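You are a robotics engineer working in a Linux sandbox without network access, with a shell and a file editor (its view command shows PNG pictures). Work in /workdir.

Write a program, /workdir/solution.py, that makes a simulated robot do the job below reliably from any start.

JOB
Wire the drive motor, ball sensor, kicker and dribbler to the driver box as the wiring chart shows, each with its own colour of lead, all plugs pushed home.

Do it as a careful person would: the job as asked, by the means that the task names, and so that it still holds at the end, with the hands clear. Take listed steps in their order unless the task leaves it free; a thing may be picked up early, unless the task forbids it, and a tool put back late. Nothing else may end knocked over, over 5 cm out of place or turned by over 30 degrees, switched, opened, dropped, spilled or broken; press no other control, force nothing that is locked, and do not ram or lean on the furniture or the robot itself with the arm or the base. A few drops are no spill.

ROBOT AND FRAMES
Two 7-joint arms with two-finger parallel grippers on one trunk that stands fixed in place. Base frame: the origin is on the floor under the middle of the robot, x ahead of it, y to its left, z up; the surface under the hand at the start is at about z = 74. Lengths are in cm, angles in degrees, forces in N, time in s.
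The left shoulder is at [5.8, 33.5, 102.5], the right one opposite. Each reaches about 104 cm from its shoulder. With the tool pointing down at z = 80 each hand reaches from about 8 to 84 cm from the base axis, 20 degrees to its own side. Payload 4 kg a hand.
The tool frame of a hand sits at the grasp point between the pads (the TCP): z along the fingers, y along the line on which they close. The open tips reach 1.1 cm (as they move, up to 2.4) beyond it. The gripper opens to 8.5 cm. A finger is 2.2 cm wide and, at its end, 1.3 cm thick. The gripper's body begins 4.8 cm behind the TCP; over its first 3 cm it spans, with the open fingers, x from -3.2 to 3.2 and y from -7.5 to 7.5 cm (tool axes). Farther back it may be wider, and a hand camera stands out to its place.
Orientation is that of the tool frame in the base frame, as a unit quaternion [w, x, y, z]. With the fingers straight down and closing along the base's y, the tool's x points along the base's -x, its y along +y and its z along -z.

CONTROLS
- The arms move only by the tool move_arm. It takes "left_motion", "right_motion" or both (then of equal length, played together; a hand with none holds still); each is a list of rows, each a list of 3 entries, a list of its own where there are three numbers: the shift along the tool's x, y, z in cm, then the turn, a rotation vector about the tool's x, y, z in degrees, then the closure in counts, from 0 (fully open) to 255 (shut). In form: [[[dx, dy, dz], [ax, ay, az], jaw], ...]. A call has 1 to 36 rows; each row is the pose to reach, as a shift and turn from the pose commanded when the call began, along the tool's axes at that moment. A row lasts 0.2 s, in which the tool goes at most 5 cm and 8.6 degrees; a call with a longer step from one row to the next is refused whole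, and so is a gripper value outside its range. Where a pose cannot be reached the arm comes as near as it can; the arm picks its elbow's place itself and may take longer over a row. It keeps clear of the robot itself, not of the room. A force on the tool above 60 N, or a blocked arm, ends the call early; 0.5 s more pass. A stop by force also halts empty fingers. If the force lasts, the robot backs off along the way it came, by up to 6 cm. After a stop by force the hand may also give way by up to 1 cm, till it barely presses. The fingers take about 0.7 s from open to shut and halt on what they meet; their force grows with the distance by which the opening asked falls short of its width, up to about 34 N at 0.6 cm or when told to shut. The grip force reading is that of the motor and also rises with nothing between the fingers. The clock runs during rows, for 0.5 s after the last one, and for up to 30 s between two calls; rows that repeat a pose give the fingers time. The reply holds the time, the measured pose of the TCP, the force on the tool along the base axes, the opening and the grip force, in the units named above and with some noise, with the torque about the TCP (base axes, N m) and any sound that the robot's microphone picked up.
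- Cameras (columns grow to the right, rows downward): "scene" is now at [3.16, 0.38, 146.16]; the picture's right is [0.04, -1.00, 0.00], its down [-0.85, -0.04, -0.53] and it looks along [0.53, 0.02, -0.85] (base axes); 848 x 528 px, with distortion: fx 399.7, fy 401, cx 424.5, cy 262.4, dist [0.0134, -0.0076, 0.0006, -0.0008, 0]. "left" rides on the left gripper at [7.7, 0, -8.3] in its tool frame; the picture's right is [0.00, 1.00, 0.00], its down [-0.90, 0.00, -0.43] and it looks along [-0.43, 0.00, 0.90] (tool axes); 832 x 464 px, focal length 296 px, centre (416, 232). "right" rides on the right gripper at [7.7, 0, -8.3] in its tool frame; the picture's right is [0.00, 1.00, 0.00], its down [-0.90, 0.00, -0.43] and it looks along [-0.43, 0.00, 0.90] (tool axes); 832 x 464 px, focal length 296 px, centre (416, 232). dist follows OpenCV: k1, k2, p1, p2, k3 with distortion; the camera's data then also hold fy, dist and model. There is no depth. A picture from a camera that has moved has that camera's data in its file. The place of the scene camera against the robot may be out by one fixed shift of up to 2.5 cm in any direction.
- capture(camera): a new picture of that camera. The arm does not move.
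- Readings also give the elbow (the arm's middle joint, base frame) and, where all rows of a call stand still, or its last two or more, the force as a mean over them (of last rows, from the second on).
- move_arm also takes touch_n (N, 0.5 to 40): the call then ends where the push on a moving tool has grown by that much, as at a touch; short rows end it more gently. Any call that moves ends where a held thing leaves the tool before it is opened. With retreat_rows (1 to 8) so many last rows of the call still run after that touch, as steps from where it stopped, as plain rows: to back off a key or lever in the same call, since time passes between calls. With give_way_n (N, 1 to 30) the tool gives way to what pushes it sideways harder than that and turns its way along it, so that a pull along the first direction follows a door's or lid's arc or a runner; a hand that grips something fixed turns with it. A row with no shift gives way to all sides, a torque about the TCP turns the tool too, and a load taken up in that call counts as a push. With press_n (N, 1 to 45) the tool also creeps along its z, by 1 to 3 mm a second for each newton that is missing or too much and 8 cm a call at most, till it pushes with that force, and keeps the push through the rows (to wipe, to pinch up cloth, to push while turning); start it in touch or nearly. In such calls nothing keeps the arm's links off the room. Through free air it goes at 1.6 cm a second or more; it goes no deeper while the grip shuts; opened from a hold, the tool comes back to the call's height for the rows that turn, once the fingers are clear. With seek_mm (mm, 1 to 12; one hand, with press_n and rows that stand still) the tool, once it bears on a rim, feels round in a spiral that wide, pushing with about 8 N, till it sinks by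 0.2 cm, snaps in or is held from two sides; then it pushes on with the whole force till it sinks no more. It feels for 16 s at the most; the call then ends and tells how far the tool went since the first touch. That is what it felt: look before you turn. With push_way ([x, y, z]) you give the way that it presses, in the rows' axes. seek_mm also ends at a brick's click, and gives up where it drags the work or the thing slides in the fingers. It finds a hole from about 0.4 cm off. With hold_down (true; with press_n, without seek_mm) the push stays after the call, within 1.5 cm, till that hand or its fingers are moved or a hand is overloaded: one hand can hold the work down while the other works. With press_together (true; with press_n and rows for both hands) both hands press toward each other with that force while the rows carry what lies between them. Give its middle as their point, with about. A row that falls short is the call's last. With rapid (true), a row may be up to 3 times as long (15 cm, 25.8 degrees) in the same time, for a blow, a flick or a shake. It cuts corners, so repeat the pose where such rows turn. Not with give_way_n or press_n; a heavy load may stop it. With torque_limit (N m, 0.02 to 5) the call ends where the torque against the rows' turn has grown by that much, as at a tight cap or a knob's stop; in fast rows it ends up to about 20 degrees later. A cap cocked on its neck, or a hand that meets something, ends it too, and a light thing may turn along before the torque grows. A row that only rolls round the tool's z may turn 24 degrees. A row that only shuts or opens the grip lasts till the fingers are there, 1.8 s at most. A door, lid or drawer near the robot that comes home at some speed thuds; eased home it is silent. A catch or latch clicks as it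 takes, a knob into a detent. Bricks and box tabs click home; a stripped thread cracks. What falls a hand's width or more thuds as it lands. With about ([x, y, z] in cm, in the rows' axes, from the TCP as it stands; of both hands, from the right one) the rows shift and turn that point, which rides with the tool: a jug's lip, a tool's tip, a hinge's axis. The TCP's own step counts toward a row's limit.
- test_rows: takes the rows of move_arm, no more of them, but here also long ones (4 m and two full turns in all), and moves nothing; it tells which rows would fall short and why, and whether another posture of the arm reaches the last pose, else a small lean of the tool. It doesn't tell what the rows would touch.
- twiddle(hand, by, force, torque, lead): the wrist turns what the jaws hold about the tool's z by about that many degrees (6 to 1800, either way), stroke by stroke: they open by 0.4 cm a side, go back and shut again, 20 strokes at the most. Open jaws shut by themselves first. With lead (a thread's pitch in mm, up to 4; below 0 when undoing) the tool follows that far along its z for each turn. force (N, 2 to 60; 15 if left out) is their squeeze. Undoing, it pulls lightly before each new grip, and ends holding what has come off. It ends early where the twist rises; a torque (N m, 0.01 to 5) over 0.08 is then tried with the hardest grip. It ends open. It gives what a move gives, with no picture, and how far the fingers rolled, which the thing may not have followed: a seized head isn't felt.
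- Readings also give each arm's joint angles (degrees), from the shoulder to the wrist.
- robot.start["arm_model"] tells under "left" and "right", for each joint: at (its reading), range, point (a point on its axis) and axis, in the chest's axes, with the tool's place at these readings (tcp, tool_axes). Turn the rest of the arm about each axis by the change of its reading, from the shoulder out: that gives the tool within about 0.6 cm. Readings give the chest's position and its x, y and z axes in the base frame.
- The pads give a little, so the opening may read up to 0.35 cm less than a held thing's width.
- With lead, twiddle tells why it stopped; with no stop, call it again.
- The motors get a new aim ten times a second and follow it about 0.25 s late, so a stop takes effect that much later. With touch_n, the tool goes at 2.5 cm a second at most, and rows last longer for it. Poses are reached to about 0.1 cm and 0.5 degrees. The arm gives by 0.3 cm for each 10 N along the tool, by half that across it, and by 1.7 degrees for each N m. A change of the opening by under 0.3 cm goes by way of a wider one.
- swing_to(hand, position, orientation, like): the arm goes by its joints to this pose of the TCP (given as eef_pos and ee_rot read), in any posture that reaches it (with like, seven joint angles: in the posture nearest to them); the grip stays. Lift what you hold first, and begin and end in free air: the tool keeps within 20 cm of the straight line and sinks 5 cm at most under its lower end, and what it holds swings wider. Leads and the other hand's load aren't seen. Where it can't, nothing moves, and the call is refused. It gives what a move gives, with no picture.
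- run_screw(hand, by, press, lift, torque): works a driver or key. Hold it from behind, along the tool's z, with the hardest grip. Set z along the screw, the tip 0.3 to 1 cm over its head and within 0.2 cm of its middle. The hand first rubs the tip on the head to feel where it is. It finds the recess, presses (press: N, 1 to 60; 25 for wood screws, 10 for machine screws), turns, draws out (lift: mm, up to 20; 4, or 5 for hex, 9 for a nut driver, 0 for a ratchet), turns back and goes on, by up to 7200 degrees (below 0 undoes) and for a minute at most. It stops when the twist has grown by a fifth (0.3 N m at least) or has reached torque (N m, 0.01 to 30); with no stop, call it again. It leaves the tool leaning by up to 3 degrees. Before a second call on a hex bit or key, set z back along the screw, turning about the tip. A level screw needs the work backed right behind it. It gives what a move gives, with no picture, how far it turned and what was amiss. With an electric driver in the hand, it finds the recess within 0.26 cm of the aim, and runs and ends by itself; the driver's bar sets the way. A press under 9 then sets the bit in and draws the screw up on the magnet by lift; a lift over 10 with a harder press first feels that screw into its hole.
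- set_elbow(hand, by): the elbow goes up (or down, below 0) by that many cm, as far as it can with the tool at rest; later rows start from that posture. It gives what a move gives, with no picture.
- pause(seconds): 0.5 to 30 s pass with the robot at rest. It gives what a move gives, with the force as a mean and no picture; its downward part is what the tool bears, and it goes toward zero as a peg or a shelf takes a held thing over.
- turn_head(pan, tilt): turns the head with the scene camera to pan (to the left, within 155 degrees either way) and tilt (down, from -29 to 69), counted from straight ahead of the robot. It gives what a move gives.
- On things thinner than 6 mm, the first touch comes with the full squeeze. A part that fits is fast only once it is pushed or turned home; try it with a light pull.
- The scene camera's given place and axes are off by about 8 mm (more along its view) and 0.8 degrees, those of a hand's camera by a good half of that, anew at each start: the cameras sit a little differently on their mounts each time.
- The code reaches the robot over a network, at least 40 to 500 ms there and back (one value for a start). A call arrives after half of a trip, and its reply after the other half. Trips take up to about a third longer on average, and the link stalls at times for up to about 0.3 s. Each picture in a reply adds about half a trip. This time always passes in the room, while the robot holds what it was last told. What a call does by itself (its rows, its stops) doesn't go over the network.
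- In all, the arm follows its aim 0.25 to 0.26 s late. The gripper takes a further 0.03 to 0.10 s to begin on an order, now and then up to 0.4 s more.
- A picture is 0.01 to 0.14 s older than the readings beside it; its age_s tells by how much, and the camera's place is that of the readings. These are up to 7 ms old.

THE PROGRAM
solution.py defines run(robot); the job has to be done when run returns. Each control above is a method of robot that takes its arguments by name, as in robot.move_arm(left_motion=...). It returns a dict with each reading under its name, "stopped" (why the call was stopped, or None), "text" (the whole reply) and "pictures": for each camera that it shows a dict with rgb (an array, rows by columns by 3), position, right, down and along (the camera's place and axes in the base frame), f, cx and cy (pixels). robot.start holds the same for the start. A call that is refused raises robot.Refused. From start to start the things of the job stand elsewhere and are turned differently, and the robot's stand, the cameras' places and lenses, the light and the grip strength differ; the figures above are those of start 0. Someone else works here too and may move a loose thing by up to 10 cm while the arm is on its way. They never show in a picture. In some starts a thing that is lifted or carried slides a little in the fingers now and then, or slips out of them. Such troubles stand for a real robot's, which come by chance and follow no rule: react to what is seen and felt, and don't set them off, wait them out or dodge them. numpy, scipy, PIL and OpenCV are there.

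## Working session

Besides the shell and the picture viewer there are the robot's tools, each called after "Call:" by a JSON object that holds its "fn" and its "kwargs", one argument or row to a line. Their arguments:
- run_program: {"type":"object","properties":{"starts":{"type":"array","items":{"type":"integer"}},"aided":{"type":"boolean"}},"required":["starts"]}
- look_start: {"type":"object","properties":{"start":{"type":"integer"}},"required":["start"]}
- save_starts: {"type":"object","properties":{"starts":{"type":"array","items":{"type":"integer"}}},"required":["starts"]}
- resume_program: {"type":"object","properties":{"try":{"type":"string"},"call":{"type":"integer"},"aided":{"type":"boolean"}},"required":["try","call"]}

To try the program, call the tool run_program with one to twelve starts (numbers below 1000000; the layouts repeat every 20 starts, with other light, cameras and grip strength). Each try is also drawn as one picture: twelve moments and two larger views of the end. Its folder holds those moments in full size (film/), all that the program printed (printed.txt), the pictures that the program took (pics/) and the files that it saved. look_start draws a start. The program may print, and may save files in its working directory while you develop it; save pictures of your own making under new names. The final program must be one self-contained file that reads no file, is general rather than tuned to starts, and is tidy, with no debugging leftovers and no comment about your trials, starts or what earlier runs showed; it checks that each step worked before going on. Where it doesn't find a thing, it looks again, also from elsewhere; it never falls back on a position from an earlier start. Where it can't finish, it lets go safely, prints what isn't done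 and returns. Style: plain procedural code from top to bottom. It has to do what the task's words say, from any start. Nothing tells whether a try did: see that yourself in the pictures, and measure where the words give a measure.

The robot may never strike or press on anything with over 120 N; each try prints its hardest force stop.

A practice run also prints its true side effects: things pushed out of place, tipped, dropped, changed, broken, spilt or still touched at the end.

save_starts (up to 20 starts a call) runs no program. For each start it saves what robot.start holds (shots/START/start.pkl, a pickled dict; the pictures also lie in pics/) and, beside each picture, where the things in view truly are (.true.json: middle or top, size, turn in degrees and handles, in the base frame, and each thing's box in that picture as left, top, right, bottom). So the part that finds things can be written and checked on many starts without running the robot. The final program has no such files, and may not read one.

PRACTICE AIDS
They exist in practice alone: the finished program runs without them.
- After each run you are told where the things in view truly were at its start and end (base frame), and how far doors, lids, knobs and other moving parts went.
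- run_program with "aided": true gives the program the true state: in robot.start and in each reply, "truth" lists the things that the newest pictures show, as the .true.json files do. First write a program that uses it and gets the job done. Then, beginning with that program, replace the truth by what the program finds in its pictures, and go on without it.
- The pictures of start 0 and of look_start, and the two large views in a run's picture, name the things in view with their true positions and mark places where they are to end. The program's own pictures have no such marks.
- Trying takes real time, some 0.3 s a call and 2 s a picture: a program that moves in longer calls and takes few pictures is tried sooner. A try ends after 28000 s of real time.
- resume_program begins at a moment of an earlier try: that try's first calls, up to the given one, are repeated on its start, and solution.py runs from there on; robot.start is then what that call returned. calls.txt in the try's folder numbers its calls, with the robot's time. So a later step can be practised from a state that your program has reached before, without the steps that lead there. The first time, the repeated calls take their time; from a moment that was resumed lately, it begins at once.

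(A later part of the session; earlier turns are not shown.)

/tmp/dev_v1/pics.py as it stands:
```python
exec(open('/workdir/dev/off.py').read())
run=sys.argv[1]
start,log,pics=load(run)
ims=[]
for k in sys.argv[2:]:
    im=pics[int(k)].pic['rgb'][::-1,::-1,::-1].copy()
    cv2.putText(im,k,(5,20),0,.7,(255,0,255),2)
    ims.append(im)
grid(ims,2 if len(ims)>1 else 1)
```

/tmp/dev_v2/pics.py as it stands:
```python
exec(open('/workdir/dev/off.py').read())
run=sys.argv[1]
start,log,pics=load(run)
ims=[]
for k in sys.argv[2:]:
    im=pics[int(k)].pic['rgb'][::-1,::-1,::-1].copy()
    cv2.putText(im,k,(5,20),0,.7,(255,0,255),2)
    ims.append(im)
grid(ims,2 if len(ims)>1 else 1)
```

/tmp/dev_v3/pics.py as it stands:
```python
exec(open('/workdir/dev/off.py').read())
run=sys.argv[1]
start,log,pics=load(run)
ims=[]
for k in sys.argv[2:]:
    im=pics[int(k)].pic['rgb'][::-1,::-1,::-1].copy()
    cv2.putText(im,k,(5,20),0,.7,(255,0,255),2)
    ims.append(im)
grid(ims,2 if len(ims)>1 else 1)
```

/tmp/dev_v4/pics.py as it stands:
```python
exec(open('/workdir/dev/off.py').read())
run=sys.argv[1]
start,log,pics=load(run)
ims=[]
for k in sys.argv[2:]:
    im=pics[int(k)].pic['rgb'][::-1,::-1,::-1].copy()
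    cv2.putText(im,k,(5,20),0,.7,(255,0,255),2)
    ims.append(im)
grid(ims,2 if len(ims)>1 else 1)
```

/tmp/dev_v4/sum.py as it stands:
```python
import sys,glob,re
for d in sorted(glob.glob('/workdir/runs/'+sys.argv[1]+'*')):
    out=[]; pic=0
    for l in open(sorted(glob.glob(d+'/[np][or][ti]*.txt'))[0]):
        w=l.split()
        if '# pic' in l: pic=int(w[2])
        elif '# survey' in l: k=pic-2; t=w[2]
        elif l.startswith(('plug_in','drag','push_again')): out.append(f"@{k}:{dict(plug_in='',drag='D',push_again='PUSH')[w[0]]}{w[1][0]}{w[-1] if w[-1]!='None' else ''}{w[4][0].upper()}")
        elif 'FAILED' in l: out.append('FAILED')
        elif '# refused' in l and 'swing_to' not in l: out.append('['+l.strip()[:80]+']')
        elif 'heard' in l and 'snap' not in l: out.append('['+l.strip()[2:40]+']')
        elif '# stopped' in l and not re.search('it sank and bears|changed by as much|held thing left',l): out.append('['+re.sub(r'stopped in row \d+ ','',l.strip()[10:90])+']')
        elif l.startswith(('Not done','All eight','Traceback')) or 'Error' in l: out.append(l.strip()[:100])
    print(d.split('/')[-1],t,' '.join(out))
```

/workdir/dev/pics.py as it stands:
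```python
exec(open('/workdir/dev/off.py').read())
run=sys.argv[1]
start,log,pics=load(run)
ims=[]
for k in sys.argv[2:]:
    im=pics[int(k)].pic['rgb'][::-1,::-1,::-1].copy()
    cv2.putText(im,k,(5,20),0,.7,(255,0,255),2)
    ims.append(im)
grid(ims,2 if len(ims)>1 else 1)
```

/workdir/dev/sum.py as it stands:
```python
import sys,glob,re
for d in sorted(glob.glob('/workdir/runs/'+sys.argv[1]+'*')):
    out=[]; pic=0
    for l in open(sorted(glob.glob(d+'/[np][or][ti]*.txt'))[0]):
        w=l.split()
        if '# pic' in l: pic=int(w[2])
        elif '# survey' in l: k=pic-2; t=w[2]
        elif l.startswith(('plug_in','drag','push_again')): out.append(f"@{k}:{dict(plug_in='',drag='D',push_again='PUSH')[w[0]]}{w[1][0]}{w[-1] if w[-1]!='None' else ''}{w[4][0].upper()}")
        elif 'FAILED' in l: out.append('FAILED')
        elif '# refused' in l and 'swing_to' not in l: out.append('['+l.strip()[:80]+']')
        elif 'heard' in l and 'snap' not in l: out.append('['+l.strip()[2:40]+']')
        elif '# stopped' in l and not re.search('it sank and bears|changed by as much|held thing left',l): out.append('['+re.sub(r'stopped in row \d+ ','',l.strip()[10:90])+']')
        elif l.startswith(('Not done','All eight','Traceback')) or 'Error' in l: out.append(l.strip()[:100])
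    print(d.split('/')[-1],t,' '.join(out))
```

Call:
{"fn": "run_program", "kwargs": {
  "starts": [60,61,62,63,64,65,66,67,68,69,70,71]
}}

```text
start 60: the program ran to its end; ended at 880 s after 428 calls; force stops 0; side effects: none; picture: runs/021_start60/film.png
truly, at the start (base frame, cm): red lead middle [32.9, 18.1, 74.3]; red plug middle [31.0, 5.3, 74.7], turned 102.0 degrees; red plug middle [36.2, 5.6, 74.7], turned 50.0 degrees; yellow lead middle [39.9, -27.3, 74.4]; yellow plug middle [41.5, -14.2, 74.7], turned -110.0 degrees; yellow plug middle [46.5, -15.8, 74.7], turned 178.0 degrees; blue lead middle [45.1, 20.0, 74.3]; blue plug middle [46.4, 7.1, 74.7], turned -179.0 degrees; blue plug middle [51.4, 8.6, 74.7], turned 164.0 degrees; green lead middle [40.6, -13.1, 74.3]; green plug middle [40.4, -0.1, 74.7], turned 121.0 degrees; green plug middle [45.5, -1.1, 74.7], turned 90.0 degrees; wiring chart middle [74.7, -3.2, 87.3], turned -88.0 degrees
truly, at the end (base frame, cm): red lead middle [42.3, 15.9, 76.4]; red plug middle [52.5, 1.8, 78.4], turned -24.0 degrees; red plug middle [52.5, 30.0, 78.4], turned 1.0 degrees; yellow lead middle [42.3, 2.8, 76.2]; yellow plug middle [52.8, 17.0, 78.3], turned 81.0 degrees; yellow plug middle [52.8, -5.4, 78.3], turned 80.0 degrees; blue lead middle [41.8, -3.8, 76.2]; blue plug middle [52.5, -16.9, 78.4], turned -62.0 degrees; blue plug middle [52.5, 5.4, 78.3], turned -130.0 degrees; green lead middle [42.3, -15.8, 76.4]; green plug middle [52.5, -1.8, 78.4], turned -140.0 degrees; green plug middle [52.5, -30.0, 78.4], turned -167.0 degrees
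All eight plugs are home.   # wall 1210 cpu 115

start 61: the program ran to its end; ended at 2097 s after 1101 calls; force stops 0; side effects: none; picture: runs/021_start61/film.png
truly, at the start (base frame, cm): red lead middle [38.9, 20.9, 74.3]; red plug middle [42.1, 8.4, 74.7], turned 125.0 degrees; red plug middle [46.8, 10.6, 74.7], turned 72.0 degrees; yellow lead middle [41.2, -17.5, 74.3]; yellow plug middle [44.4, -4.3, 74.7], turned 3.0 degrees; yellow plug middle [48.7, -7.2, 74.7], turned -105.0 degrees; blue lead middle [61.0, 21.7, 74.3]; blue plug middle [57.1, 9.8, 74.7], turned 80.0 degrees; blue plug middle [62.1, 8.5, 74.7], turned 87.0 degrees; green lead middle [42.6, -31.0, 74.4]; green plug middle [39.6, -17.5, 74.7], turned -86.0 degrees; green plug middle [47.3, -19.2, 74.7], turned -96.0 degrees
truly, at the end (base frame, cm): red lead middle [52.3, 10.8, 76.3]; red plug middle [62.5, -3.2, 78.4], turned 14.0 degrees; red plug middle [62.6, 25.0, 78.3], turned -2.0 degrees; yellow lead middle [51.3, 0.5, 75.9]; yellow plug middle [62.8, 12.0, 78.3], turned -30.0 degrees; yellow plug middle [62.8, -10.4, 78.3], turned -61.0 degrees; blue lead middle [50.9, 16.6, 75.4]; blue plug middle [38.1, 34.6, 74.7], turned 116.0 degrees; blue plug middle [62.5, 0.5, 78.3], turned -110.0 degrees; green lead middle [52.3, -20.8, 76.3]; green plug middle [62.5, -6.8, 78.4], turned -166.0 degrees; green plug middle [62.5, -35.0, 78.4], turned 172.0 degrees
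Socket 7 from the left lacks its blue plug.   # wall 2630 cpu 353

start 62: the program ran to its end; ended at 1154 s after 543 calls; force stops 0; side effects: none; picture: runs/021_start62/film.png
truly, at the start (base frame, cm): red lead middle [28.7, 18.9, 74.3]; red plug middle [23.3, 7.1, 74.7], turned 86.0 degrees; red plug middle [28.4, 5.9, 74.7], turned 34.0 degrees; yellow lead middle [42.5, -18.3, 74.3]; yellow plug middle [33.2, -9.2, 74.7], turned -58.0 degrees; yellow plug middle [37.3, -6.1, 74.7], turned -19.0 degrees; blue lead middle [43.6, 27.9, 74.3]; blue plug middle [38.4, 16.0, 74.7], turned 151.0 degrees; blue plug middle [43.4, 14.9, 74.7], turned 135.0 degrees; green lead middle [29.8, -13.7, 74.3]; green plug middle [25.2, -1.7, 74.7], turned 124.0 degrees; green plug middle [30.3, -0.6, 74.7], turned 89.0 degrees; wiring chart middle [72.6, -0.7, 87.3], turned -82.0 degrees
truly, at the end (base frame, cm): red lead middle [42.4, 21.9, 77.3]; red plug middle [47.5, 6.8, 78.4], turned -18.0 degrees; red plug middle [47.5, 35.0, 78.4], turned 21.0 degrees; yellow lead middle [36.3, 10.5, 75.9]; yellow plug middle [47.8, 22.0, 78.3], turned -72.0 degrees; yellow plug middle [47.8, -0.4, 78.3], turned 29.0 degrees; blue lead middle [36.2, -0.5, 76.1]; blue plug middle [47.6, -12.0, 78.3], turned -99.0 degrees; blue plug middle [47.5, 10.4, 78.4], turned -4.0 degrees; green lead middle [37.3, -10.8, 76.3]; green plug middle [47.5, 3.2, 78.4], turned -169.0 degrees; green plug middle [47.6, -25.0, 78.3], turned 3.0 degrees
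All eight plugs are home.   # wall 1488 cpu 122

start 63: the program ran to its end; ended at 948 s after 421 calls; force stops 0; side effects: none; picture: runs/021_start63/film.png
truly, at the start (base frame, cm): red lead middle [40.5, 5.9, 74.3]; red plug middle [41.1, -7.0, 74.7], turned -99.0 degrees; red plug middle [46.0, -5.8, 74.7], turned 123.0 degrees; yellow lead middle [60.4, -28.4, 74.3]; yellow plug middle [55.4, -16.5, 74.7], turned -80.0 degrees; yellow plug middle [60.4, -15.0, 74.7], turned 39.0 degrees; blue lead middle [49.5, 7.8, 74.3]; blue plug middle [53.1, -4.6, 74.7], turned -66.0 degrees; blue plug middle [57.8, -2.3, 74.7], turned 151.0 degrees; green lead middle [44.7, -29.7, 74.3]; green plug middle [41.5, -17.1, 74.7], turned 174.0 degrees; green plug middle [46.7, -16.9, 74.7], turned 108.0 degrees
truly, at the end (base frame, cm): red lead middle [52.2, 5.8, 76.4]; red plug middle [62.5, -8.2, 78.4], turned -43.0 degrees; red plug middle [62.5, 20.0, 78.4], turned -27.0 degrees; yellow lead middle [51.3, -4.2, 76.0]; yellow plug middle [62.8, 7.0, 78.3], turned -100.0 degrees; yellow plug middle [62.8, -15.4, 78.3], turned -15.0 degrees; blue lead middle [51.2, -15.6, 76.0]; blue plug middle [62.5, -27.0, 78.4], turned 21.0 degrees; blue plug middle [62.5, -4.6, 78.3], turned 104.0 degrees; green lead middle [52.3, -25.8, 76.4]; green plug middle [62.5, -11.8, 78.4], turned -177.0 degrees; green plug middle [62.5, -40.0, 78.4], turned 160.0 degrees
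All eight plugs are home.   # wall 1194 cpu 108

start 64: the program ran to its end; ended at 857 s after 439 calls; force stops 0; side effects: none; picture: runs/021_start64/film.png
truly, at the start (base frame, cm): red lead middle [26.7, 21.1, 74.3]; red plug middle [25.7, 8.1, 74.7], turned 106.0 degrees; red plug middle [30.8, 8.8, 74.7], turned 54.0 degrees; yellow lead middle [43.2, -28.4, 74.3]; yellow plug middle [39.5, -15.7, 74.7], turned -93.0 degrees; yellow plug middle [44.7, -15.2, 74.7], turned -81.0 degrees; blue lead middle [42.0, 15.1, 74.3]; blue plug middle [36.3, 3.4, 74.7], turned 149.0 degrees; blue plug middle [41.3, 2.1, 74.7], turned 132.0 degrees; green lead middle [35.5, -35.0, 74.3]; green plug middle [32.6, -22.4, 74.7], turned 173.0 degrees; green plug middle [37.8, -22.3, 74.7], turned 107.0 degrees; wiring chart middle [71.7, -8.5, 87.3], turned -80.0 degrees
truly, at the end (base frame, cm): red lead middle [37.3, 10.9, 76.4]; red plug middle [47.6, -3.2, 78.4], turned 38.0 degrees; red plug middle [47.5, 25.0, 78.3], turned -9.0 degrees; yellow lead middle [36.2, 1.1, 76.1]; yellow plug middle [47.8, 12.0, 78.3], turned -78.0 degrees; yellow plug middle [47.8, -10.4, 78.3], turned -79.0 degrees; blue lead middle [37.7, -8.5, 78.1]; blue plug middle [47.6, -22.0, 78.3], turned -125.0 degrees; blue plug middle [47.5, 0.4, 78.3], turned -57.0 degrees; green lead middle [37.3, -20.9, 76.4]; green plug middle [47.5, -6.8, 78.4], turned -168.0 degrees; green plug middle [47.5, -35.0, 78.4], turned 175.0 degrees
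All eight plugs are home.   # wall 1190 cpu 104

start 65: the program ran to its end; ended at 1082 s after 445 calls; force stops 0; side effects: none; picture: runs/021_start65/film.png
truly, at the start (base frame, cm): red lead middle [38.5, 28.2, 74.3]; red plug middle [32.4, 16.8, 74.7], turned 82.0 degrees; red plug middle [37.3, 15.3, 74.7], turned 30.0 degrees; yellow lead middle [49.3, -19.9, 74.3]; yellow plug middle [42.5, -8.6, 74.7], turned -78.0 degrees; yellow plug middle [47.4, -6.8, 74.7], turned -66.0 degrees; blue lead middle [53.5, 30.4, 74.3]; blue plug middle [46.0, 19.7, 74.7], turned 140.0 degrees; blue plug middle [50.8, 17.6, 74.7], turned 123.0 degrees; green lead middle [33.2, -12.8, 74.3]; green plug middle [33.8, 0.2, 74.7], turned 158.0 degrees; green plug middle [38.8, -1.1, 74.7], turned 91.0 degrees; wiring chart middle [79.0, 13.2, 87.3], turned -91.0 degrees
truly, at the end (base frame, cm): red lead middle [47.3, 20.9, 76.4]; red plug middle [57.5, 6.8, 78.4], turned -14.0 degrees; red plug middle [57.5, 35.0, 78.4], turned -5.0 degrees; yellow lead middle [48.0, 6.8, 76.2]; yellow plug middle [57.8, 22.0, 78.3], turned -82.0 degrees; yellow plug middle [57.8, -0.4, 78.3], turned 89.0 degrees; blue lead middle [46.8, 0.4, 76.3]; blue plug middle [57.5, -11.9, 78.4], turned 89.0 degrees; blue plug middle [57.5, 10.4, 78.4], turned -44.0 degrees; green lead middle [47.3, -10.9, 76.3]; green plug middle [57.5, 3.2, 78.4], turned -145.0 degrees; green plug middle [57.5, -25.0, 78.4], turned -162.0 degrees
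All eight plugs are home.   # wall 1378 cpu 110

start 66: the program ran to its end; ended at 1210 s after 557 calls; force stops 0; side effects: none; picture: runs/021_start66/film.png
truly, at the start (base frame, cm): red lead middle [35.0, 26.3, 74.3]; red plug middle [25.0, 18.0, 74.7], turned -152.0 degrees; red plug middle [29.1, 14.8, 74.7], turned 37.0 degrees; yellow lead middle [34.8, -13.2, 74.4]; yellow plug middle [40.3, -1.1, 74.7], turned -46.0 degrees; yellow plug middle [44.5, -4.2, 74.7], turned -38.0 degrees; blue lead middle [30.7, 13.9, 74.3]; blue plug middle [29.2, 0.9, 74.7], turned 114.0 degrees; blue plug middle [34.3, 2.0, 74.7], turned 13.0 degrees; green lead middle [29.1, -24.3, 74.3]; green plug middle [24.9, -12.0, 74.7], turned 174.0 degrees; green plug middle [30.0, -11.4, 74.7], turned 108.0 degrees; wiring chart middle [72.5, 4.2, 87.3], turned -99.0 degrees
truly, at the end (base frame, cm): red lead middle [42.3, 15.0, 77.8]; red plug middle [47.5, 1.8, 78.4], turned 19.0 degrees; red plug middle [47.5, 30.0, 78.4], turned 10.0 degrees; yellow lead middle [41.1, 7.4, 76.8]; yellow plug middle [47.8, 17.0, 78.3], turned -90.0 degrees; yellow plug middle [47.8, -5.4, 78.3], turned -84.0 degrees; blue lead middle [36.2, -5.0, 75.7]; blue plug middle [47.5, -17.0, 78.3], turned -113.0 degrees; blue plug middle [47.5, 5.4, 78.3], turned -123.0 degrees; green lead middle [40.1, -16.0, 76.6]; green plug middle [47.5, -30.0, 78.4], turned -90.0 degrees; green plug middle [47.5, -1.8, 78.4], turned 90.0 degrees
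All eight plugs are home.   # wall 1654 cpu 131

start 67: the program ran to its end; ended at 1318 s after 562 calls; force stops 0; side effects: none; picture: runs/021_start67/film.png
truly, at the start (base frame, cm): red lead middle [30.8, 26.4, 74.3]; red plug middle [26.1, 14.3, 74.7], turned 89.0 degrees; red plug middle [31.2, 13.5, 74.7], turned 37.0 degrees; yellow lead middle [38.0, -13.3, 74.3]; yellow plug middle [37.9, -0.1, 74.7], turned -117.0 degrees; yellow plug middle [43.0, -1.1, 74.7], turned -101.0 degrees; blue lead middle [48.5, 31.1, 74.3]; blue plug middle [41.0, 20.6, 74.7], turned 83.0 degrees; blue plug middle [45.7, 18.3, 74.7], turned 70.0 degrees; green lead middle [34.2, -4.8, 74.3]; green plug middle [32.1, 5.8, 74.7], turned -149.0 degrees; green plug middle [36.7, 8.3, 74.7], turned 61.0 degrees; wiring chart middle [79.0, 4.2, 87.3], turned -88.0 degrees
truly, at the end (base frame, cm): red lead middle [42.2, 26.1, 76.5]; red plug middle [52.5, 11.8, 78.4], turned -21.0 degrees; red plug middle [52.5, 40.0, 78.4], turned 20.0 degrees; yellow lead middle [41.3, 15.0, 76.0]; yellow plug middle [52.7, 27.0, 78.3], turned -47.0 degrees; yellow plug middle [52.8, 4.6, 78.3], turned 27.0 degrees; blue lead middle [41.2, 4.1, 76.2]; blue plug middle [52.5, -7.0, 78.4], turned 6.0 degrees; blue plug middle [52.5, 15.4, 78.3], turned -21.0 degrees; green lead middle [44.6, -7.0, 77.1]; green plug middle [52.5, 8.2, 78.4], turned 164.0 degrees; green plug middle [52.5, -20.0, 78.4], turned -177.0 degrees
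All eight plugs are home.   # wall 1684 cpu 142

start 68: the program ran to its end; ended at 1058 s after 508 calls; force stops 0; side effects: none; picture: runs/021_start68/film.png
truly, at the start (base frame, cm): red lead middle [25.0, 26.1, 74.2]; red plug middle [26.5, 13.2, 74.7], turned -73.0 degrees; red plug middle [31.4, 14.8, 74.7], turned -165.0 degrees; yellow lead middle [45.6, -30.8, 74.3]; yellow plug middle [42.4, -18.0, 74.7], turned -95.0 degrees; yellow plug middle [47.6, -17.7, 74.7], turned -83.0 degrees; blue lead middle [39.0, 9.8, 74.3]; blue plug middle [43.9, -2.4, 74.7], turned 138.0 degrees; blue plug middle [48.1, 0.7, 74.7], turned 127.0 degrees; green lead middle [25.9, -22.5, 74.2]; green plug middle [30.8, -10.5, 74.7], turned -29.0 degrees; green plug middle [35.1, -13.3, 74.7], turned -26.0 degrees; wiring chart middle [74.5, 2.8, 87.3], turned -92.0 degrees
truly, at the end (base frame, cm): red lead middle [42.2, 16.0, 76.4]; red plug middle [52.5, 1.8, 78.4], turned -14.0 degrees; red plug middle [52.5, 30.0, 78.4], turned 15.0 degrees; yellow lead middle [41.4, 6.5, 75.8]; yellow plug middle [52.8, 17.0, 78.3], turned -78.0 degrees; yellow plug middle [52.8, -5.4, 78.3], turned -43.0 degrees; blue lead middle [48.6, -3.3, 77.9]; blue plug middle [52.5, -16.8, 78.3], turned 84.0 degrees; blue plug middle [52.5, 5.4, 78.3], turned 115.0 degrees; green lead middle [42.2, -16.0, 76.2]; green plug middle [52.3, -1.8, 78.2], turned -25.0 degrees; green plug middle [52.5, -30.0, 78.4], turned 172.0 degrees
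The green plug in socket 5 from the left is not fully home.   # wall 1496 cpu 127

start 69: the program ran to its end; ended at 1152 s after 482 calls; force stops 0; side effects: none; picture: runs/021_start69/film.png
truly, at the start (base frame, cm): red lead middle [27.1, 19.5, 74.3]; red plug middle [27.3, 6.5, 74.7], turned 111.0 degrees; red plug middle [32.4, 7.6, 74.7], turned 59.0 degrees; yellow lead middle [49.0, -14.2, 74.3]; yellow plug middle [42.5, -3.4, 74.7], turned -75.0 degrees; yellow plug middle [47.2, -1.0, 74.7], turned 116.0 degrees; blue lead middle [51.5, 34.8, 74.3]; blue plug middle [47.6, 23.8, 74.7], turned -18.0 degrees; blue plug middle [52.2, 21.3, 74.7], turned 138.0 degrees; green lead middle [45.5, -25.0, 74.3]; green plug middle [41.7, -12.6, 74.7], turned 177.0 degrees; green plug middle [46.9, -12.1, 74.7], turned -99.0 degrees; wiring chart middle [80.8, 12.7, 87.3], turned -90.0 degrees
truly, at the end (base frame, cm): red lead middle [42.8, 21.1, 76.6]; red plug middle [52.5, 6.8, 78.4], turned 29.0 degrees; red plug middle [52.5, 35.0, 78.4], turned -9.0 degrees; yellow lead middle [41.3, 10.6, 75.7]; yellow plug middle [52.8, 22.0, 78.3], turned -91.0 degrees; yellow plug middle [52.8, -0.4, 78.3], turned -41.0 degrees; blue lead middle [43.7, -1.6, 76.8]; blue plug middle [52.5, -12.0, 78.4], turned -90.0 degrees; blue plug middle [52.5, 10.4, 78.4], turned -12.0 degrees; green lead middle [42.3, -10.9, 76.5]; green plug middle [52.5, 3.2, 78.4], turned -171.0 degrees; green plug middle [52.5, -25.0, 78.4], turned -173.0 degrees
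All eight plugs are home.   # wall 1395 cpu 118

start 70: the program ran to its end; ended at 920 s after 444 calls; force stops 0; side effects: none; picture: runs/021_start70/film.png
truly, at the start (base frame, cm): red lead middle [35.1, 25.8, 74.3]; red plug middle [30.3, 13.8, 74.7], turned 88.0 degrees; red plug middle [35.4, 12.9, 74.7], turned 36.0 degrees; yellow lead middle [47.9, -15.9, 74.3]; yellow plug middle [47.5, -2.7, 74.7], turned -107.0 degrees; yellow plug middle [52.6, -3.6, 74.7], turned -95.0 degrees; blue lead middle [44.3, 17.0, 74.3]; blue plug middle [39.3, 5.0, 74.7], turned 152.0 degrees; blue plug middle [44.4, 4.0, 74.7], turned 136.0 degrees; green lead middle [32.6, -14.4, 74.3]; green plug middle [33.1, -1.4, 74.7], turned 158.0 degrees; green plug middle [38.2, -2.7, 74.7], turned 92.0 degrees
truly, at the end (base frame, cm): red lead middle [42.3, 15.9, 76.4]; red plug middle [52.5, 1.8, 78.4], turned -11.0 degrees; red plug middle [52.5, 30.0, 78.4], turned -11.0 degrees; yellow lead middle [41.2, 5.5, 76.1]; yellow plug middle [52.8, 17.0, 78.3], turned -89.0 degrees; yellow plug middle [52.8, -5.4, 78.3], turned 75.0 degrees; blue lead middle [41.2, -5.5, 76.1]; blue plug middle [52.5, -17.0, 78.4], turned -21.0 degrees; blue plug middle [52.5, 5.4, 78.3], turned -45.0 degrees; green lead middle [42.3, -15.9, 76.4]; green plug middle [52.5, -1.8, 78.4], turned -175.0 degrees; green plug middle [52.5, -30.0, 78.4], turned 162.0 degrees
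All eight plugs are home.   # wall 1192 cpu 113

start 71: the program ran to its end; ended at 929 s after 455 calls; force stops 0; side effects: none; picture: runs/021_start71/film.png
truly, at the start (base frame, cm): red lead middle [44.9, 12.4, 74.3]; red plug middle [37.5, 1.7, 74.7], turned 76.0 degrees; red plug middle [42.3, -0.3, 74.7], turned 24.0 degrees; yellow lead middle [56.7, -24.0, 74.3]; yellow plug middle [52.1, -11.6, 74.7], turned -89.0 degrees; yellow plug middle [57.3, -10.8, 74.7], turned -77.0 degrees; blue lead middle [57.5, 13.9, 74.3]; blue plug middle [53.0, 1.8, 74.7], turned 155.0 degrees; blue plug middle [58.1, 1.0, 74.7], turned 138.0 degrees; green lead middle [45.6, -32.4, 74.3]; green plug middle [37.0, -22.7, 74.7], turned -158.0 degrees; green plug middle [41.5, -20.1, 74.7], turned 135.0 degrees; wiring chart middle [86.1, -7.7, 87.3], turned -83.0 degrees
truly, at the end (base frame, cm): red lead middle [52.3, 5.8, 76.5]; red plug middle [62.5, -8.2, 78.4], turned -39.0 degrees; red plug middle [62.5, 20.0, 78.4], turned -30.0 degrees; yellow lead middle [51.3, -4.7, 75.9]; yellow plug middle [62.8, 7.0, 78.3], turned -65.0 degrees; yellow plug middle [62.8, -15.4, 78.3], turned -58.0 degrees; blue lead middle [51.2, -15.8, 76.1]; blue plug middle [62.5, -27.0, 78.4], turned -12.0 degrees; blue plug middle [62.5, -4.6, 78.4], turned 33.0 degrees; green lead middle [52.3, -25.7, 76.5]; green plug middle [62.5, -11.8, 78.4], turned -171.0 degrees; green plug middle [62.6, -40.0, 78.4], turned 158.0 degrees
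All eight plugs are home.   # wall 1263 cpu 126
```

```bash
cd /workdir; python3 dev/sum.py 021
```

```text
021_start60 870.7 @15:DbL @19:DrL @23:y5L @29:DyL @33:y1L @39:DgR @43:b2L @49:b6L @55:r0L @61:r3L @67:g7R @73:g4R All eight plugs are home.
021_start61 2086.7 @15:DrL @19:DbL @23:DgR @27:y5R @33:y1R @39:b2L @45:DbL @49:DbL @53:DbL @57:g7R @63:g4R FAILED @67:DbL @71:DbL @75:DbL @79:DgL @83:g4R @89:r0L @95:r3L @101:DbL @105:DbL @109:DbL @113:DbL @117:DbL @121:DbL @125:DbL @129:DbL @133:DbL @137:DbL @141:DbL @145:DbL @149:DbL @153:DbL @157:DbL @161:DbL @165:DbL @169:DbL @173:DbL @177:DbL @181:DbL @185:DbL Not done: too many attempts.
021_start62 1143.7 @15:DbL @19:DgL @23:DrL @27:y5R @33:y1R @39:b6L @45:b2L @51:r3L @57:r0L @63:g7R @69:g4L @75:PUSHg7R @80:PUSHb6R @85:PUSHy5R All eight plugs are home.
021_start63 938.4 @15:DyR @19:DgR @23:DrR @27:b2R @33:b6R @39:y5R @45:y1R @51:r0L @57:r3L @63:DgR @67:g7R @73:g4R All eight plugs are home.
021_start64 846.9 @15:DrR @19:DgR @23:DyR @27:b2L @33:b6L @39:y1L @45:y5L @51:r0L @57:r3R @63:g7R @69:g4R @75:PUSHb6R All eight plugs are home.
021_start65 1071.5 @15:DbL @19:DgR @23:DrR @27:y5R @33:y1R @39:b2L @45:DbL @49:b6L @55:g7R @61:g4R @67:r0L @73:r3L All eight plugs are home.
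021_start66 1197.2 @15:DyR @19:b2L @25:DyR @29:b6L @35:DrL @39:DrL @43:y5R @49:DyR @53:y1R @59:DgR @63:DgR @67:r0L @73:r3R @79:g7R @85:g4R All eight plugs are home.
021_start67 1304.1 @15:DbL @19:DgL @23:DrL @27:DyL @31:y5L @37:DyL @41:DgL @45:y1L @51:b2L @57:DbL @61:b6L @67:DrL @71:g4L @77:g7L @83:r0L @89:r3L All eight plugs are home.
021_start68 1047.0 @15:DyR @19:DgR @23:b2R @29:b6R @35:y1R @41:y5R @47:g4L FAILED @53:g7R @59:r0L @65:r3L FAILED @69:r3L FAILED @73:DrR @77:r3L FAILED @81:r3L Not done: nothing that is left can be seen and gripped.
021_start69 1139.9 @15:DbL FAILED @19:DrL @23:DbL @27:y5R @33:DgR @37:y1R @43:b2L @49:b6L @55:r3R @61:DrR @65:r0L @71:g7R @77:g4R All eight plugs are home.
021_start70 909.4 @15:DyR @19:DrR @23:DgL @27:b2L @33:b6L @39:y1L @45:y5L @51:DgR @55:r0L @61:r3L @67:g7R @73:g4R All eight plugs are home.
021_start71 920.5 @15:DrR @19:DgR @23:DbL @27:y5R @33:y1R @39:b6R @45:DbR @49:b2R @55:DrR @59:r0L @65:r3L FAILED @69:r3L @75:g7R @81:g4R All eight plugs are home.
```

```bash
cd /workdir; python3 dev/pics.py 021_start61 39 45 49 57 101 185
```

```text
(no output)
```

View /workdir/v/a.png

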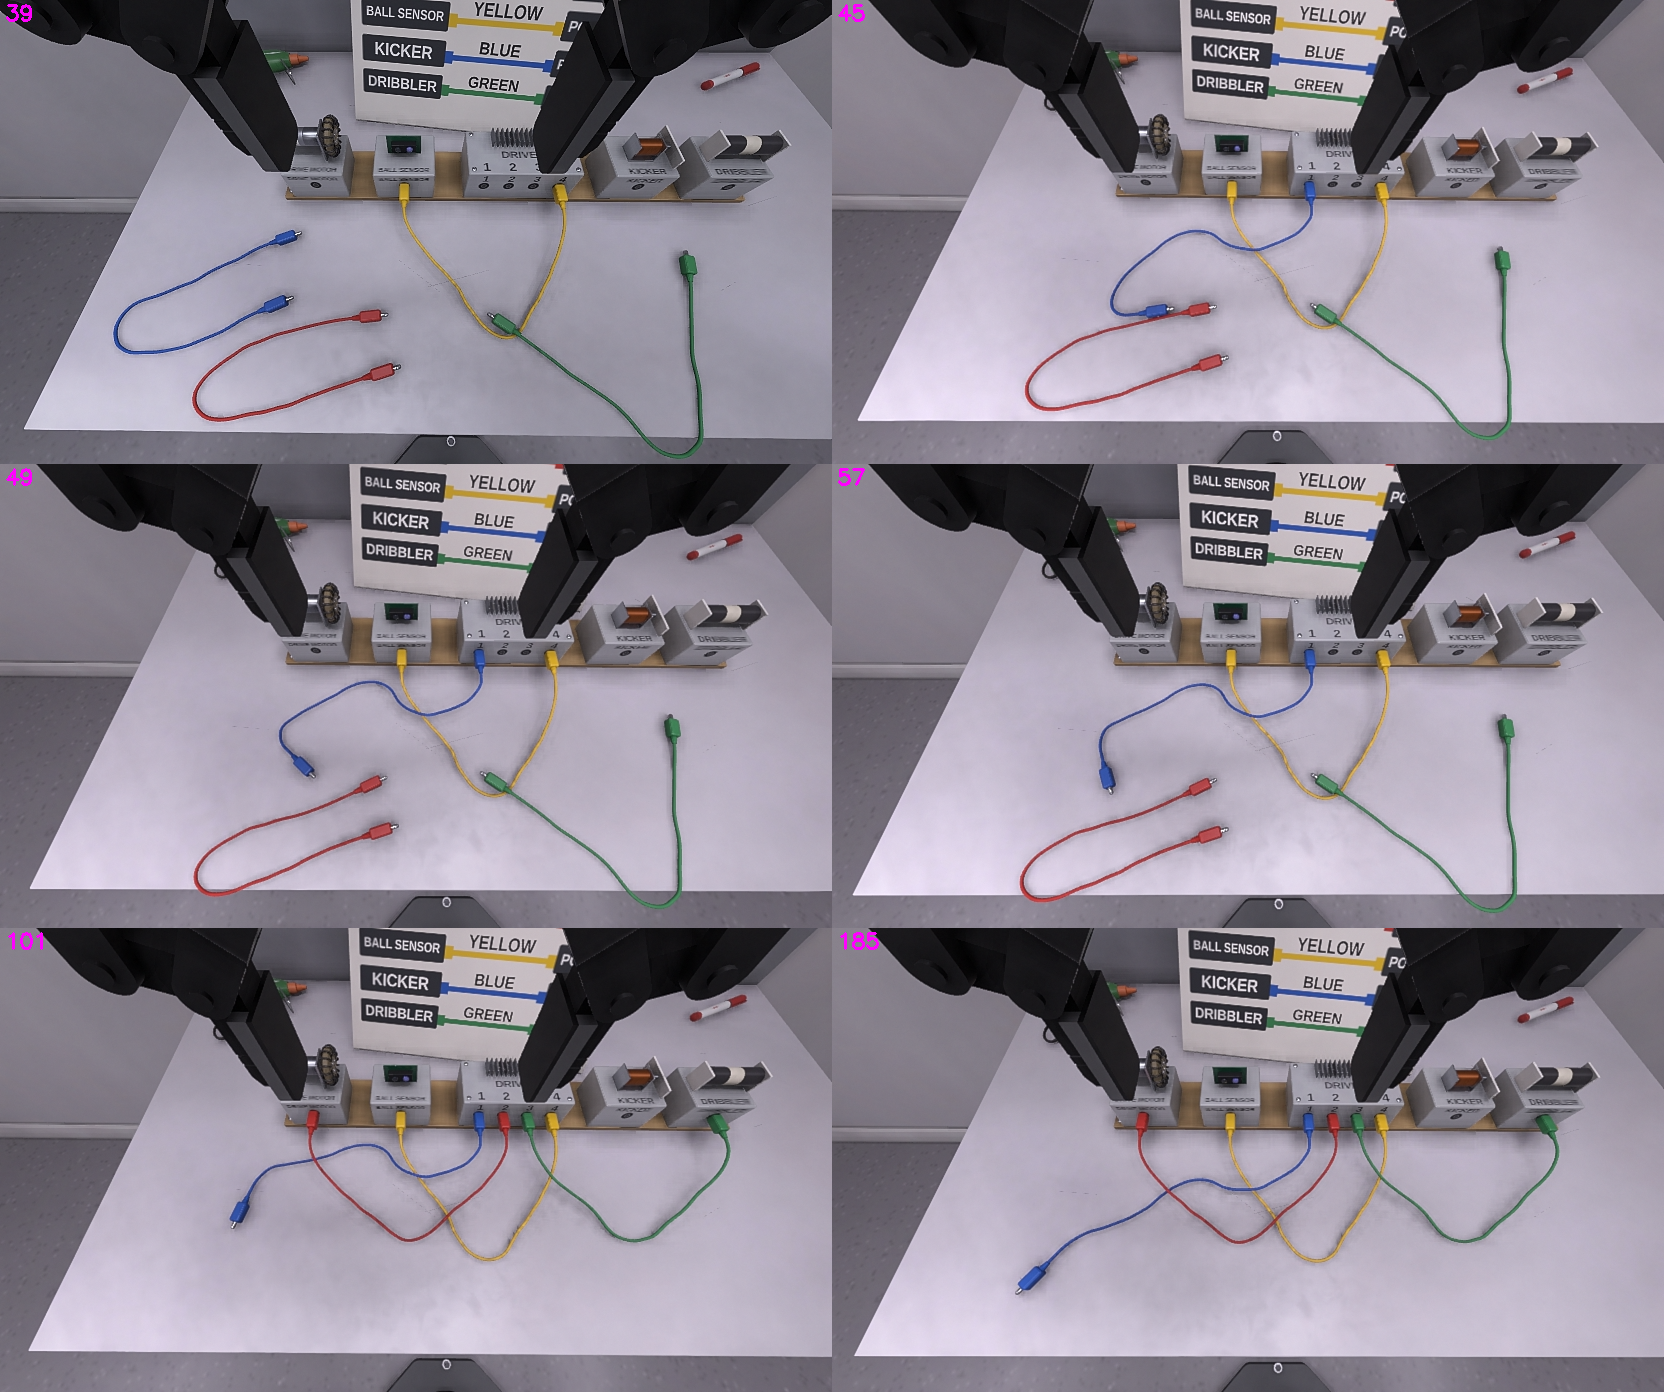

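```bash
cd /workdir; python3 dev/pics.py 021_start68 50 52 53 68 81 88; awk '/# pic 49 /,0' runs/021_start68/notes.txt | grep -v '^      ' | cut -c1-210 | grep -v "# pic\|# close\|# grip\|# order\|# first" | head -150
```

```text
  # survey 504.3 {1: -0.09, 2: -0.05, 5: -0.04, 6: 0.0} 
plug_in green with the left hand 4
  # step True 17.71 [-18.7, -8.9, 2.7] [31.66, 22.44, 0.0] [-1.6, -1.8, 6.25]  
  # down [0.04, -0.12, 0.05] [-0.3, -0.1, 0.8]
  # gap 1.43 [0.5, -0.6, 0.0]
  # hold [-0.17, 0.0, 2.46] 20.43 0.9 was [-0.21, 0.0, 2.33] 20.18
  # stopped 264 stopped in row 3 (left hand): it sank and bears again, or is held from two sides; the commanded pose is now th
  # pushed 0.17 [-1.7, -0.7, 0.6] it sank and bears again, or is held from two sides; the comm
  #    press 0.22 [-2.49, -0.89, -1.79]
  #    press 0.23 [-6.93, 1.98, 1.36]
  #    press 0.23 [-11.02, 2.53, 2.45]
  #    press 0.21 [-13.37, 1.86, 0.67]
  #    press 0.13 [-15.28, 0.67, -0.16]
  #    press 0.08 [-17.77, 1.9, 1.65]
  #    press 0.06 [-20.76, 1.57, 0.95]
  #    press 0.06 [-20.65, 1.41, 1.07]
  #    press 0.05 [-19.62, -0.73, -0.76]
  #    press 0.06 [-24.23, 1.24, 1.61]
  #    press 0.05 [-24.68, 1.38, 0.67]
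  # seat 4 green [-1.73, -1.77, 4.25] ypr [-0.2, -0.1, -2.7] q 0.89
  # FAILED
  # survey 608.4 {1: -0.1, 2: -0.07, 4: 0.2, 5: -0.12, 6: -0.08} 
plug_in green with the right hand 7
  # step True 13.21 [-9.96, -10.33, 2.67] [-26.81, 11.9, 0.0] [-1.6, -30.0, 6.25]  
  # down [-0.0, -0.06, 0.08] [0.3, 0.0, 0.6]
  # gap 1.38 [0.1, 0.0, -0.2]
  # hold [-0.24, -0.0, 2.22] 8.12 1.0 was [-0.16, 0.0, 2.03] 10.06
  # stopped 312 stopped in row 3 (right hand): it sank and bears again, or is held from two sides; the commanded pose is now t
  # 312 heard: snap
  # pushed -0.04 [-1.6, 1.2, -0.3]  it sank and bears again, or is held from two sides; the com
  # seat 7 green [-1.35, -30.01, 4.25] ypr [0.3, 0.1, 0.6] q 1.00
  # survey 680.2 {1: -0.09, 2: -0.05, 4: 0.23, 5: -0.05, 6: -0.07, 7: -0.06} 
plug_in red with the left hand 0
  # step True 15.26 [-22.65, 15.21, 2.63] [-72.26, 6.19, 0.0] [-1.6, 30.0, 6.25]  
  # down [-0.04, -0.01, -0.12] [0.2, -0.6, 0.3]
  # gap 1.4 [0.0, 0.6, 0.0]
  # hold [-0.25, 0.0, 1.91] 3.74 1.0 was [-0.21, 0.0, 1.78] 4.13
  # stopped 349 stopped in row 3 (left hand): it sank and bears again, or is held from two sides; the commanded pose is now th
  # 349 heard: snap
  # pushed 0.11 [-0.9, 1.3, -0.3] it sank and bears again, or is held from two sides; the comm
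  # seat 0 red [-1.39, 30.02, 4.25] ypr [-0.2, -0.0, -0.3] q 1.00
  # survey 754.9 {0: -0.1, 1: -0.11, 2: -0.08, 4: 0.24, 5: -0.11, 6: -0.09, 7: -0.1} 
plug_in red with the left hand 3
  # step True 13.39 [-27.22, 13.51, 2.59] [-92.06, 6.09, 0.0] [-1.6, 1.8, 6.25]  
  # FAILED
  # survey 780.3 {0: -0.08, 1: -0.1, 2: -0.07, 4: 0.23, 5: -0.09, 6: -0.08, 7: -0.1} 
plug_in red with the left hand 3
  # step True 17.31 [-27.23, 13.49, 2.59] [-92.17, 5.96, 0.0] [-1.6, 1.8, 6.25]  
  # FAILED
  # survey 809.5 {0: -0.06, 1: -0.08, 2: -0.07, 4: 0.28, 5: -0.06, 6: -0.08, 7: -0.08} 
drag red with the right hand None
  # step True 17.76 [-26.64, 19.63, 2.37] [81.39, 0.0, 0.0] [-24.64, 23.1, 2.37] 0.0 [[-25.61, 16.59], [-1.34, 30.07]]
  # cable grip [-26.67, 19.59, 2.37] [81.61, 0.0, 0.0] 1.29 2
  # stopped 403 stopped in row 11 (right hand): the force on the tool changed by as much as was asked; the commanded pose now 
  # down [-0.1, -0.08, 0.02] [-0.2, 0.6, 0.4]
  # gap 0.32 [0.0, 0.6, 0.8]
  # dragged True [-24.71, 23.01, 4.25] 0.32 [0.0, -0.3, -0.6]
  # survey 872.5 {0: -0.07, 1: -0.08, 2: -0.05, 4: 0.2, 5: -0.04, 6: -0.04, 7: -0.05} 
plug_in red with the left hand 3
  # step True 13.68 [-25.46, 17.14, 2.66] [-99.16, 6.13, 0.0] [-1.6, 1.8, 6.25]  
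  # FAILED
  # survey 904.7 {0: -0.08, 1: -0.1, 2: -0.08, 4: 0.24, 5: -0.1, 6: -0.12, 7: -0.14} 
plug_in red with the left hand 3
  # step True 17.28 [-25.44, 17.14, 2.6] [-98.72, 6.31, 0.0] [-1.6, 1.8, 6.25]  
  # down [0.12, 0.07, 0.07] [0.3, 0.4, -0.2]
  # gap 1.41 [-0.5, -0.3, -0.1]
  # hold [-0.35, 0.0, 2.12] 2.48 0.95 was [-0.31, -0.0, 2.14] 3.61
  # stopped 451 stopped in row 3 (left hand): it sank and bears again, or is held from two sides; the commanded pose is now th
  # 451 heard: snap
  # pushed -0.01 [-1.0, -0.7, 0.1] it sank and bears again, or is held from two sides; the comm
  # seat 3 red [-1.36, 1.83, 4.25] ypr [-0.6, 0.0, -0.6] q 1.00
  # survey 976.0 {0: -0.07, 1: -0.11, 2: -0.07, 3: -0.07, 4: 0.27, 5: -0.1, 6: -0.09, 7: -0.11}
  # survey 1000.5 {0: -0.07, 1: -0.07, 2: -0.03, 3: -0.05, 4: 0.23, 5: -0.05, 6: -0.06, 7: -0.05}
  # survey 1023.8 {0: -0.07, 1: -0.11, 2: -0.08, 3: -0.07, 4: 0.23, 5: -0.09, 6: -0.09, 7: -0.11}
  # survey 1047.0 {0: -0.07, 1: -0.08, 2: -0.06, 3: -0.04, 4: 0.2, 5: -0.04, 6: -0.06, 7: -0.08}
Not done: nothing that is left can be seen and gripped.
The green plug in socket 5 from the left is not fully home.
  # wall 1496 cpu 127
```

View /workdir/v/a.png

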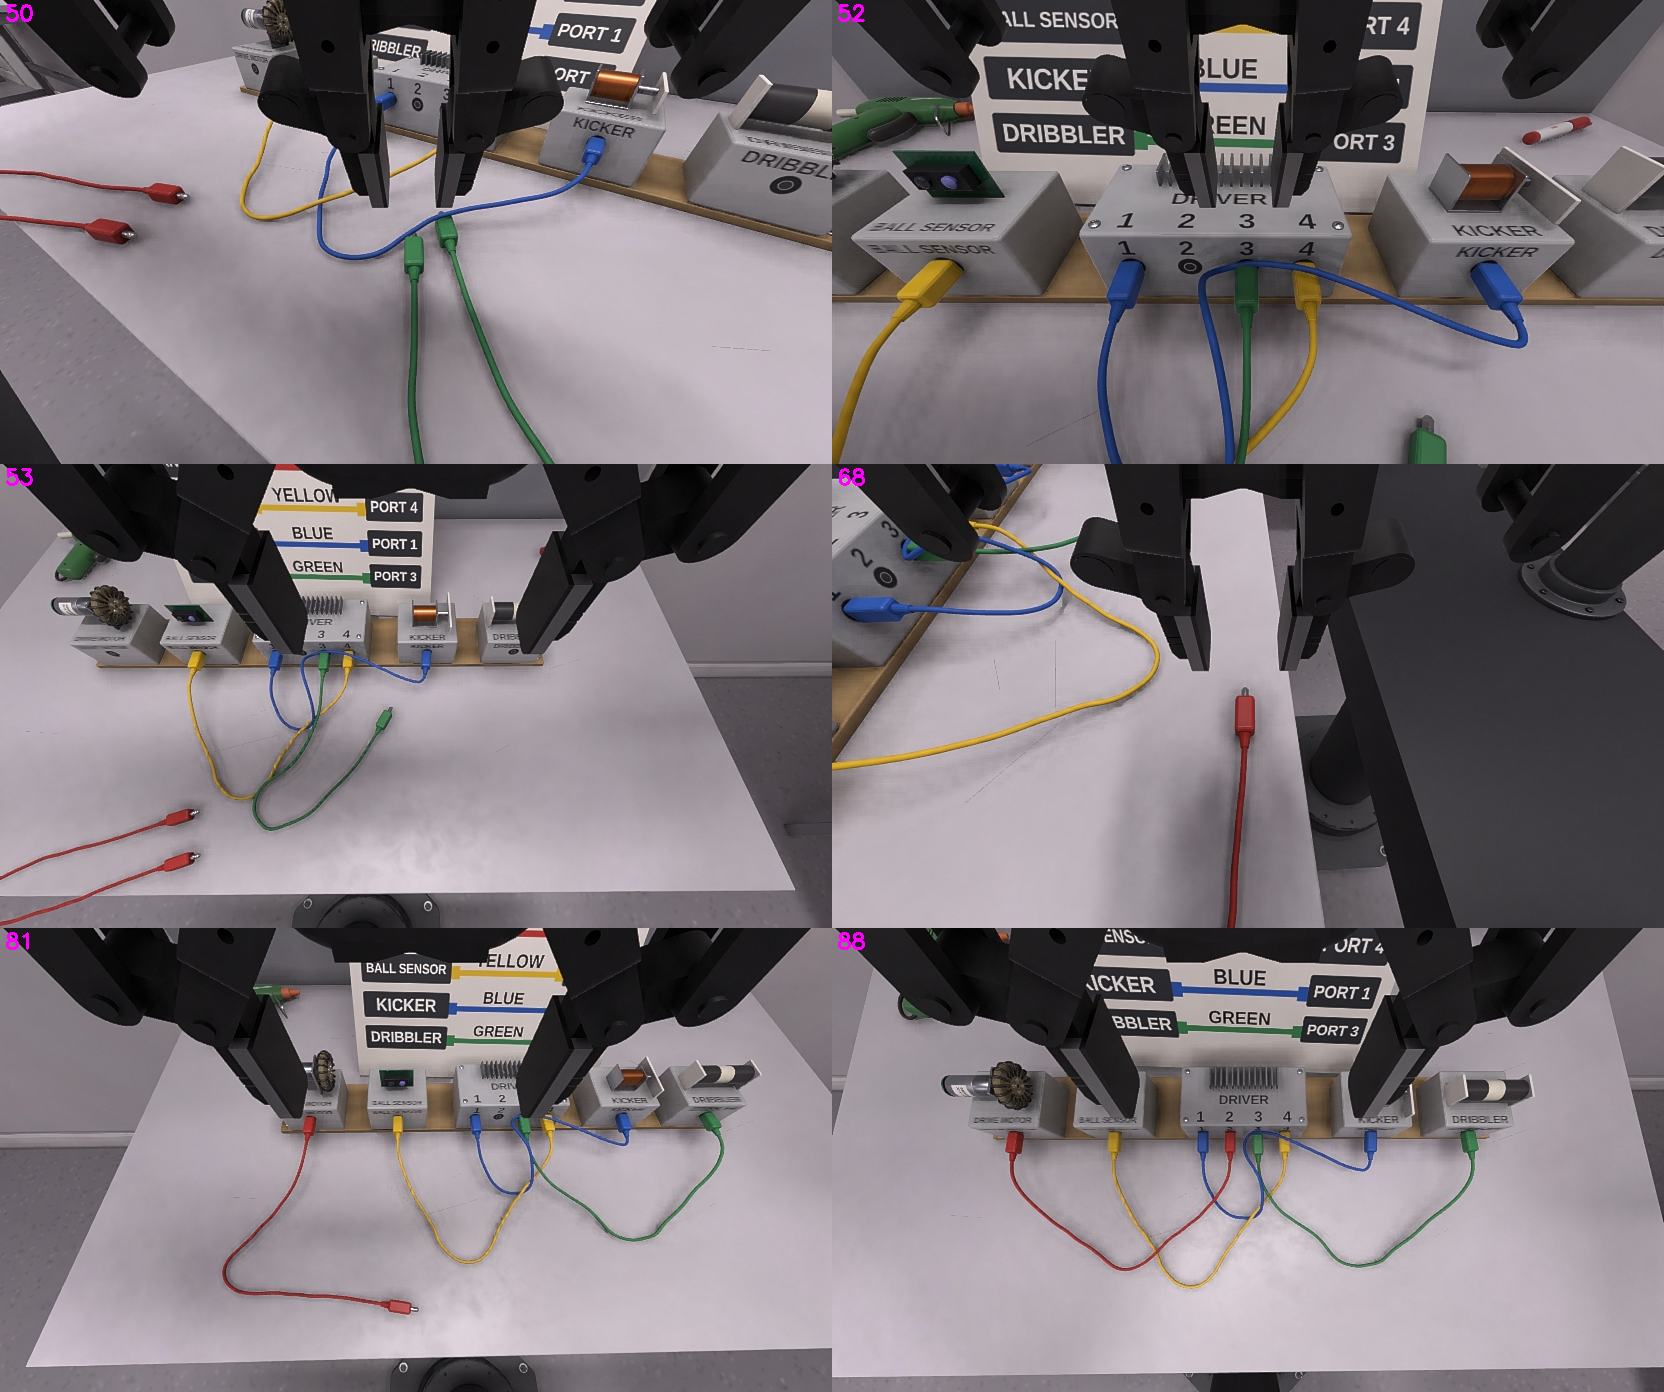

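```bash
cd /workdir; grep -A8 "^plug_in red with the left hand 3" runs/021_start68/notes.txt | grep "close\|grip\|step\|stopped" | cut -c1-260; echo; grep -B12 FAILED runs/021_start71/notes.txt runs/021_start69/notes.txt runs/021_start61/notes.txt -h| grep -v '^      \|# pic' | cut -c1-230
python3 - <<'E'
import glob,re
n=0;no=[]
for f in sorted(glob.glob('/workdir/runs/0[12]*/notes.txt')):
    t=open(f).read()
    for m in re.finditer(r'^(plug_in|push_again).*?(?=^(plug_in|drag|push_again|All|Not)|\Z)',t,re.S|re.M):
        b=m.group(0)
        if '# seat' in b and m.group(1)=='plug_in':
            n+=1
            if 'snap' not in b: no.append((f.split('/')[3],b.split('\n')[0][8:],re.search(r'# seat.*',b).group(0)[:45],'FAILED' in b))
print(n,len(no))
for x in no: print(x)
E
```

```text
  # step True 13.39 [-27.22, 13.51, 2.59] [-92.06, 6.09, 0.0] [-1.6, 1.8, 6.25]  
  # close red [-27.27, 13.07, 0.63] ypr [-91.9, -3.4, 4.4] q 0.87 red [-27.31, 13.02, 0.63] ypr [-92.4, -3.4, 3.6] q 1.00
  # grip None
  # step True 17.31 [-27.23, 13.49, 2.59] [-92.17, 5.96, 0.0] [-1.6, 1.8, 6.25]  
  # close red [-27.29, 13.06, 0.6] ypr [-92.2, -3.2, 1.3] q 0.85 red [-27.33, 13.02, 0.6] ypr [-92.5, -3.2, 1.1] q 1.00
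  # grip None
  # step True 13.68 [-25.46, 17.14, 2.66] [-99.16, 6.13, 0.0] [-1.6, 1.8, 6.25]  
  # close red [-25.56, 16.73, 0.75] ypr [-98.9, -3.4, 1.1] q 0.95 red [-25.59, 16.71, 0.75] ypr [-99.0, -3.3, 0.7] q 1.00
  # grip None
  # step True 17.28 [-25.44, 17.14, 2.6] [-98.72, 6.31, 0.0] [-1.6, 1.8, 6.25]  
  # close red [-25.56, 16.69, 0.57] ypr [-99.1, -2.4, -2.8] q 0.88 red [-25.6, 16.64, 0.58] ypr [-99.5, -2.4, -2.6] q 1.00
  # grip {'place': [-25.53, 17.06, 2.6], 'angles': [-99.47, 6.39, 0.0], 'gap': 3.0, 'room': 2.31, 'cost': 0.18, 'end_angles': [0, 4, 0], 'end': [-1.6, 1.8, 6.25]}

  # 337 left hand out of reach, approached as far as the arm can: row 2 (row 2: joint 5, 6 at its end (1 is at the shoulder); short by 3.4 cm and 3.0 degrees)
  # survey 700.0 {0: -0.08, 1: -0.04, 2: -0.05, 5: -0.04, 6: -0.04} 
  # order ['red', 'green'] []
plug_in red with the left hand 3
  # step True 13.19 [-22.71, 16.89, 2.75] [-79.78, 8.99, 0.0] [-1.6, 1.8, 6.25]  
  # close red [-22.63, 16.42, 0.83] ypr [-80.0, 2.1, 0.8] q 0.96 red [-22.64, 16.42, 0.83] ypr [-80.3, 2.1, 0.5] q 1.00
  # grip None
  # FAILED
--
  # order ['yellow', 'blue', 'red', 'green'] []
drag blue with the left hand None
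  # step True 2.61 [-1.32, 38.69, 2.37] [-38.53, 0.0, 0.0] [-16.88, 54.25, 2.37] 0.0 [[-13.28, 34.91], [-7.32, 33.53]]
  # cable grip [-1.21, 38.69, 2.37] [-34.72, 0.0, 0.0] 0.85 10
  # stopped 78 stopped in row 11 (left hand): the force on the tool changed by as much as was asked; the commanded pose now l
  # down [-0.0, 0.06, 0.04] [0.2, -0.1, 0.6]
  # stopped 79 stopped in row 3 (left hand): the held thing left the tool; the commanded pose is now the measured one
  # first 1.02 0.0 [0.2, 0.9, 0.3]
  # FAILED
--
  # survey 723.8 {1: -0.03, 2: -0.04, 5: -0.02, 7: -0.03} 
  # order ['blue', 'green', 'red'] []
plug_in green with the right hand 4
  # step True 26.82 [-18.82, 3.83, 2.98] [55.01, 4.05, 0.0] [-1.6, -1.8, 6.25]  
  # close green [-18.61, 4.13, 0.77] ypr [54.9, -0.3, -0.5] q 0.86 green [-18.61, 4.13, 0.77] ypr [55.0, -0.2, -0.2] q 0.84
  # grip None
  # FAILED
287 1
('021_start68', 'green with the left hand 4', '# seat 4 green [-1.73, -1.77, 4.25] ypr [-0.2', True)
```

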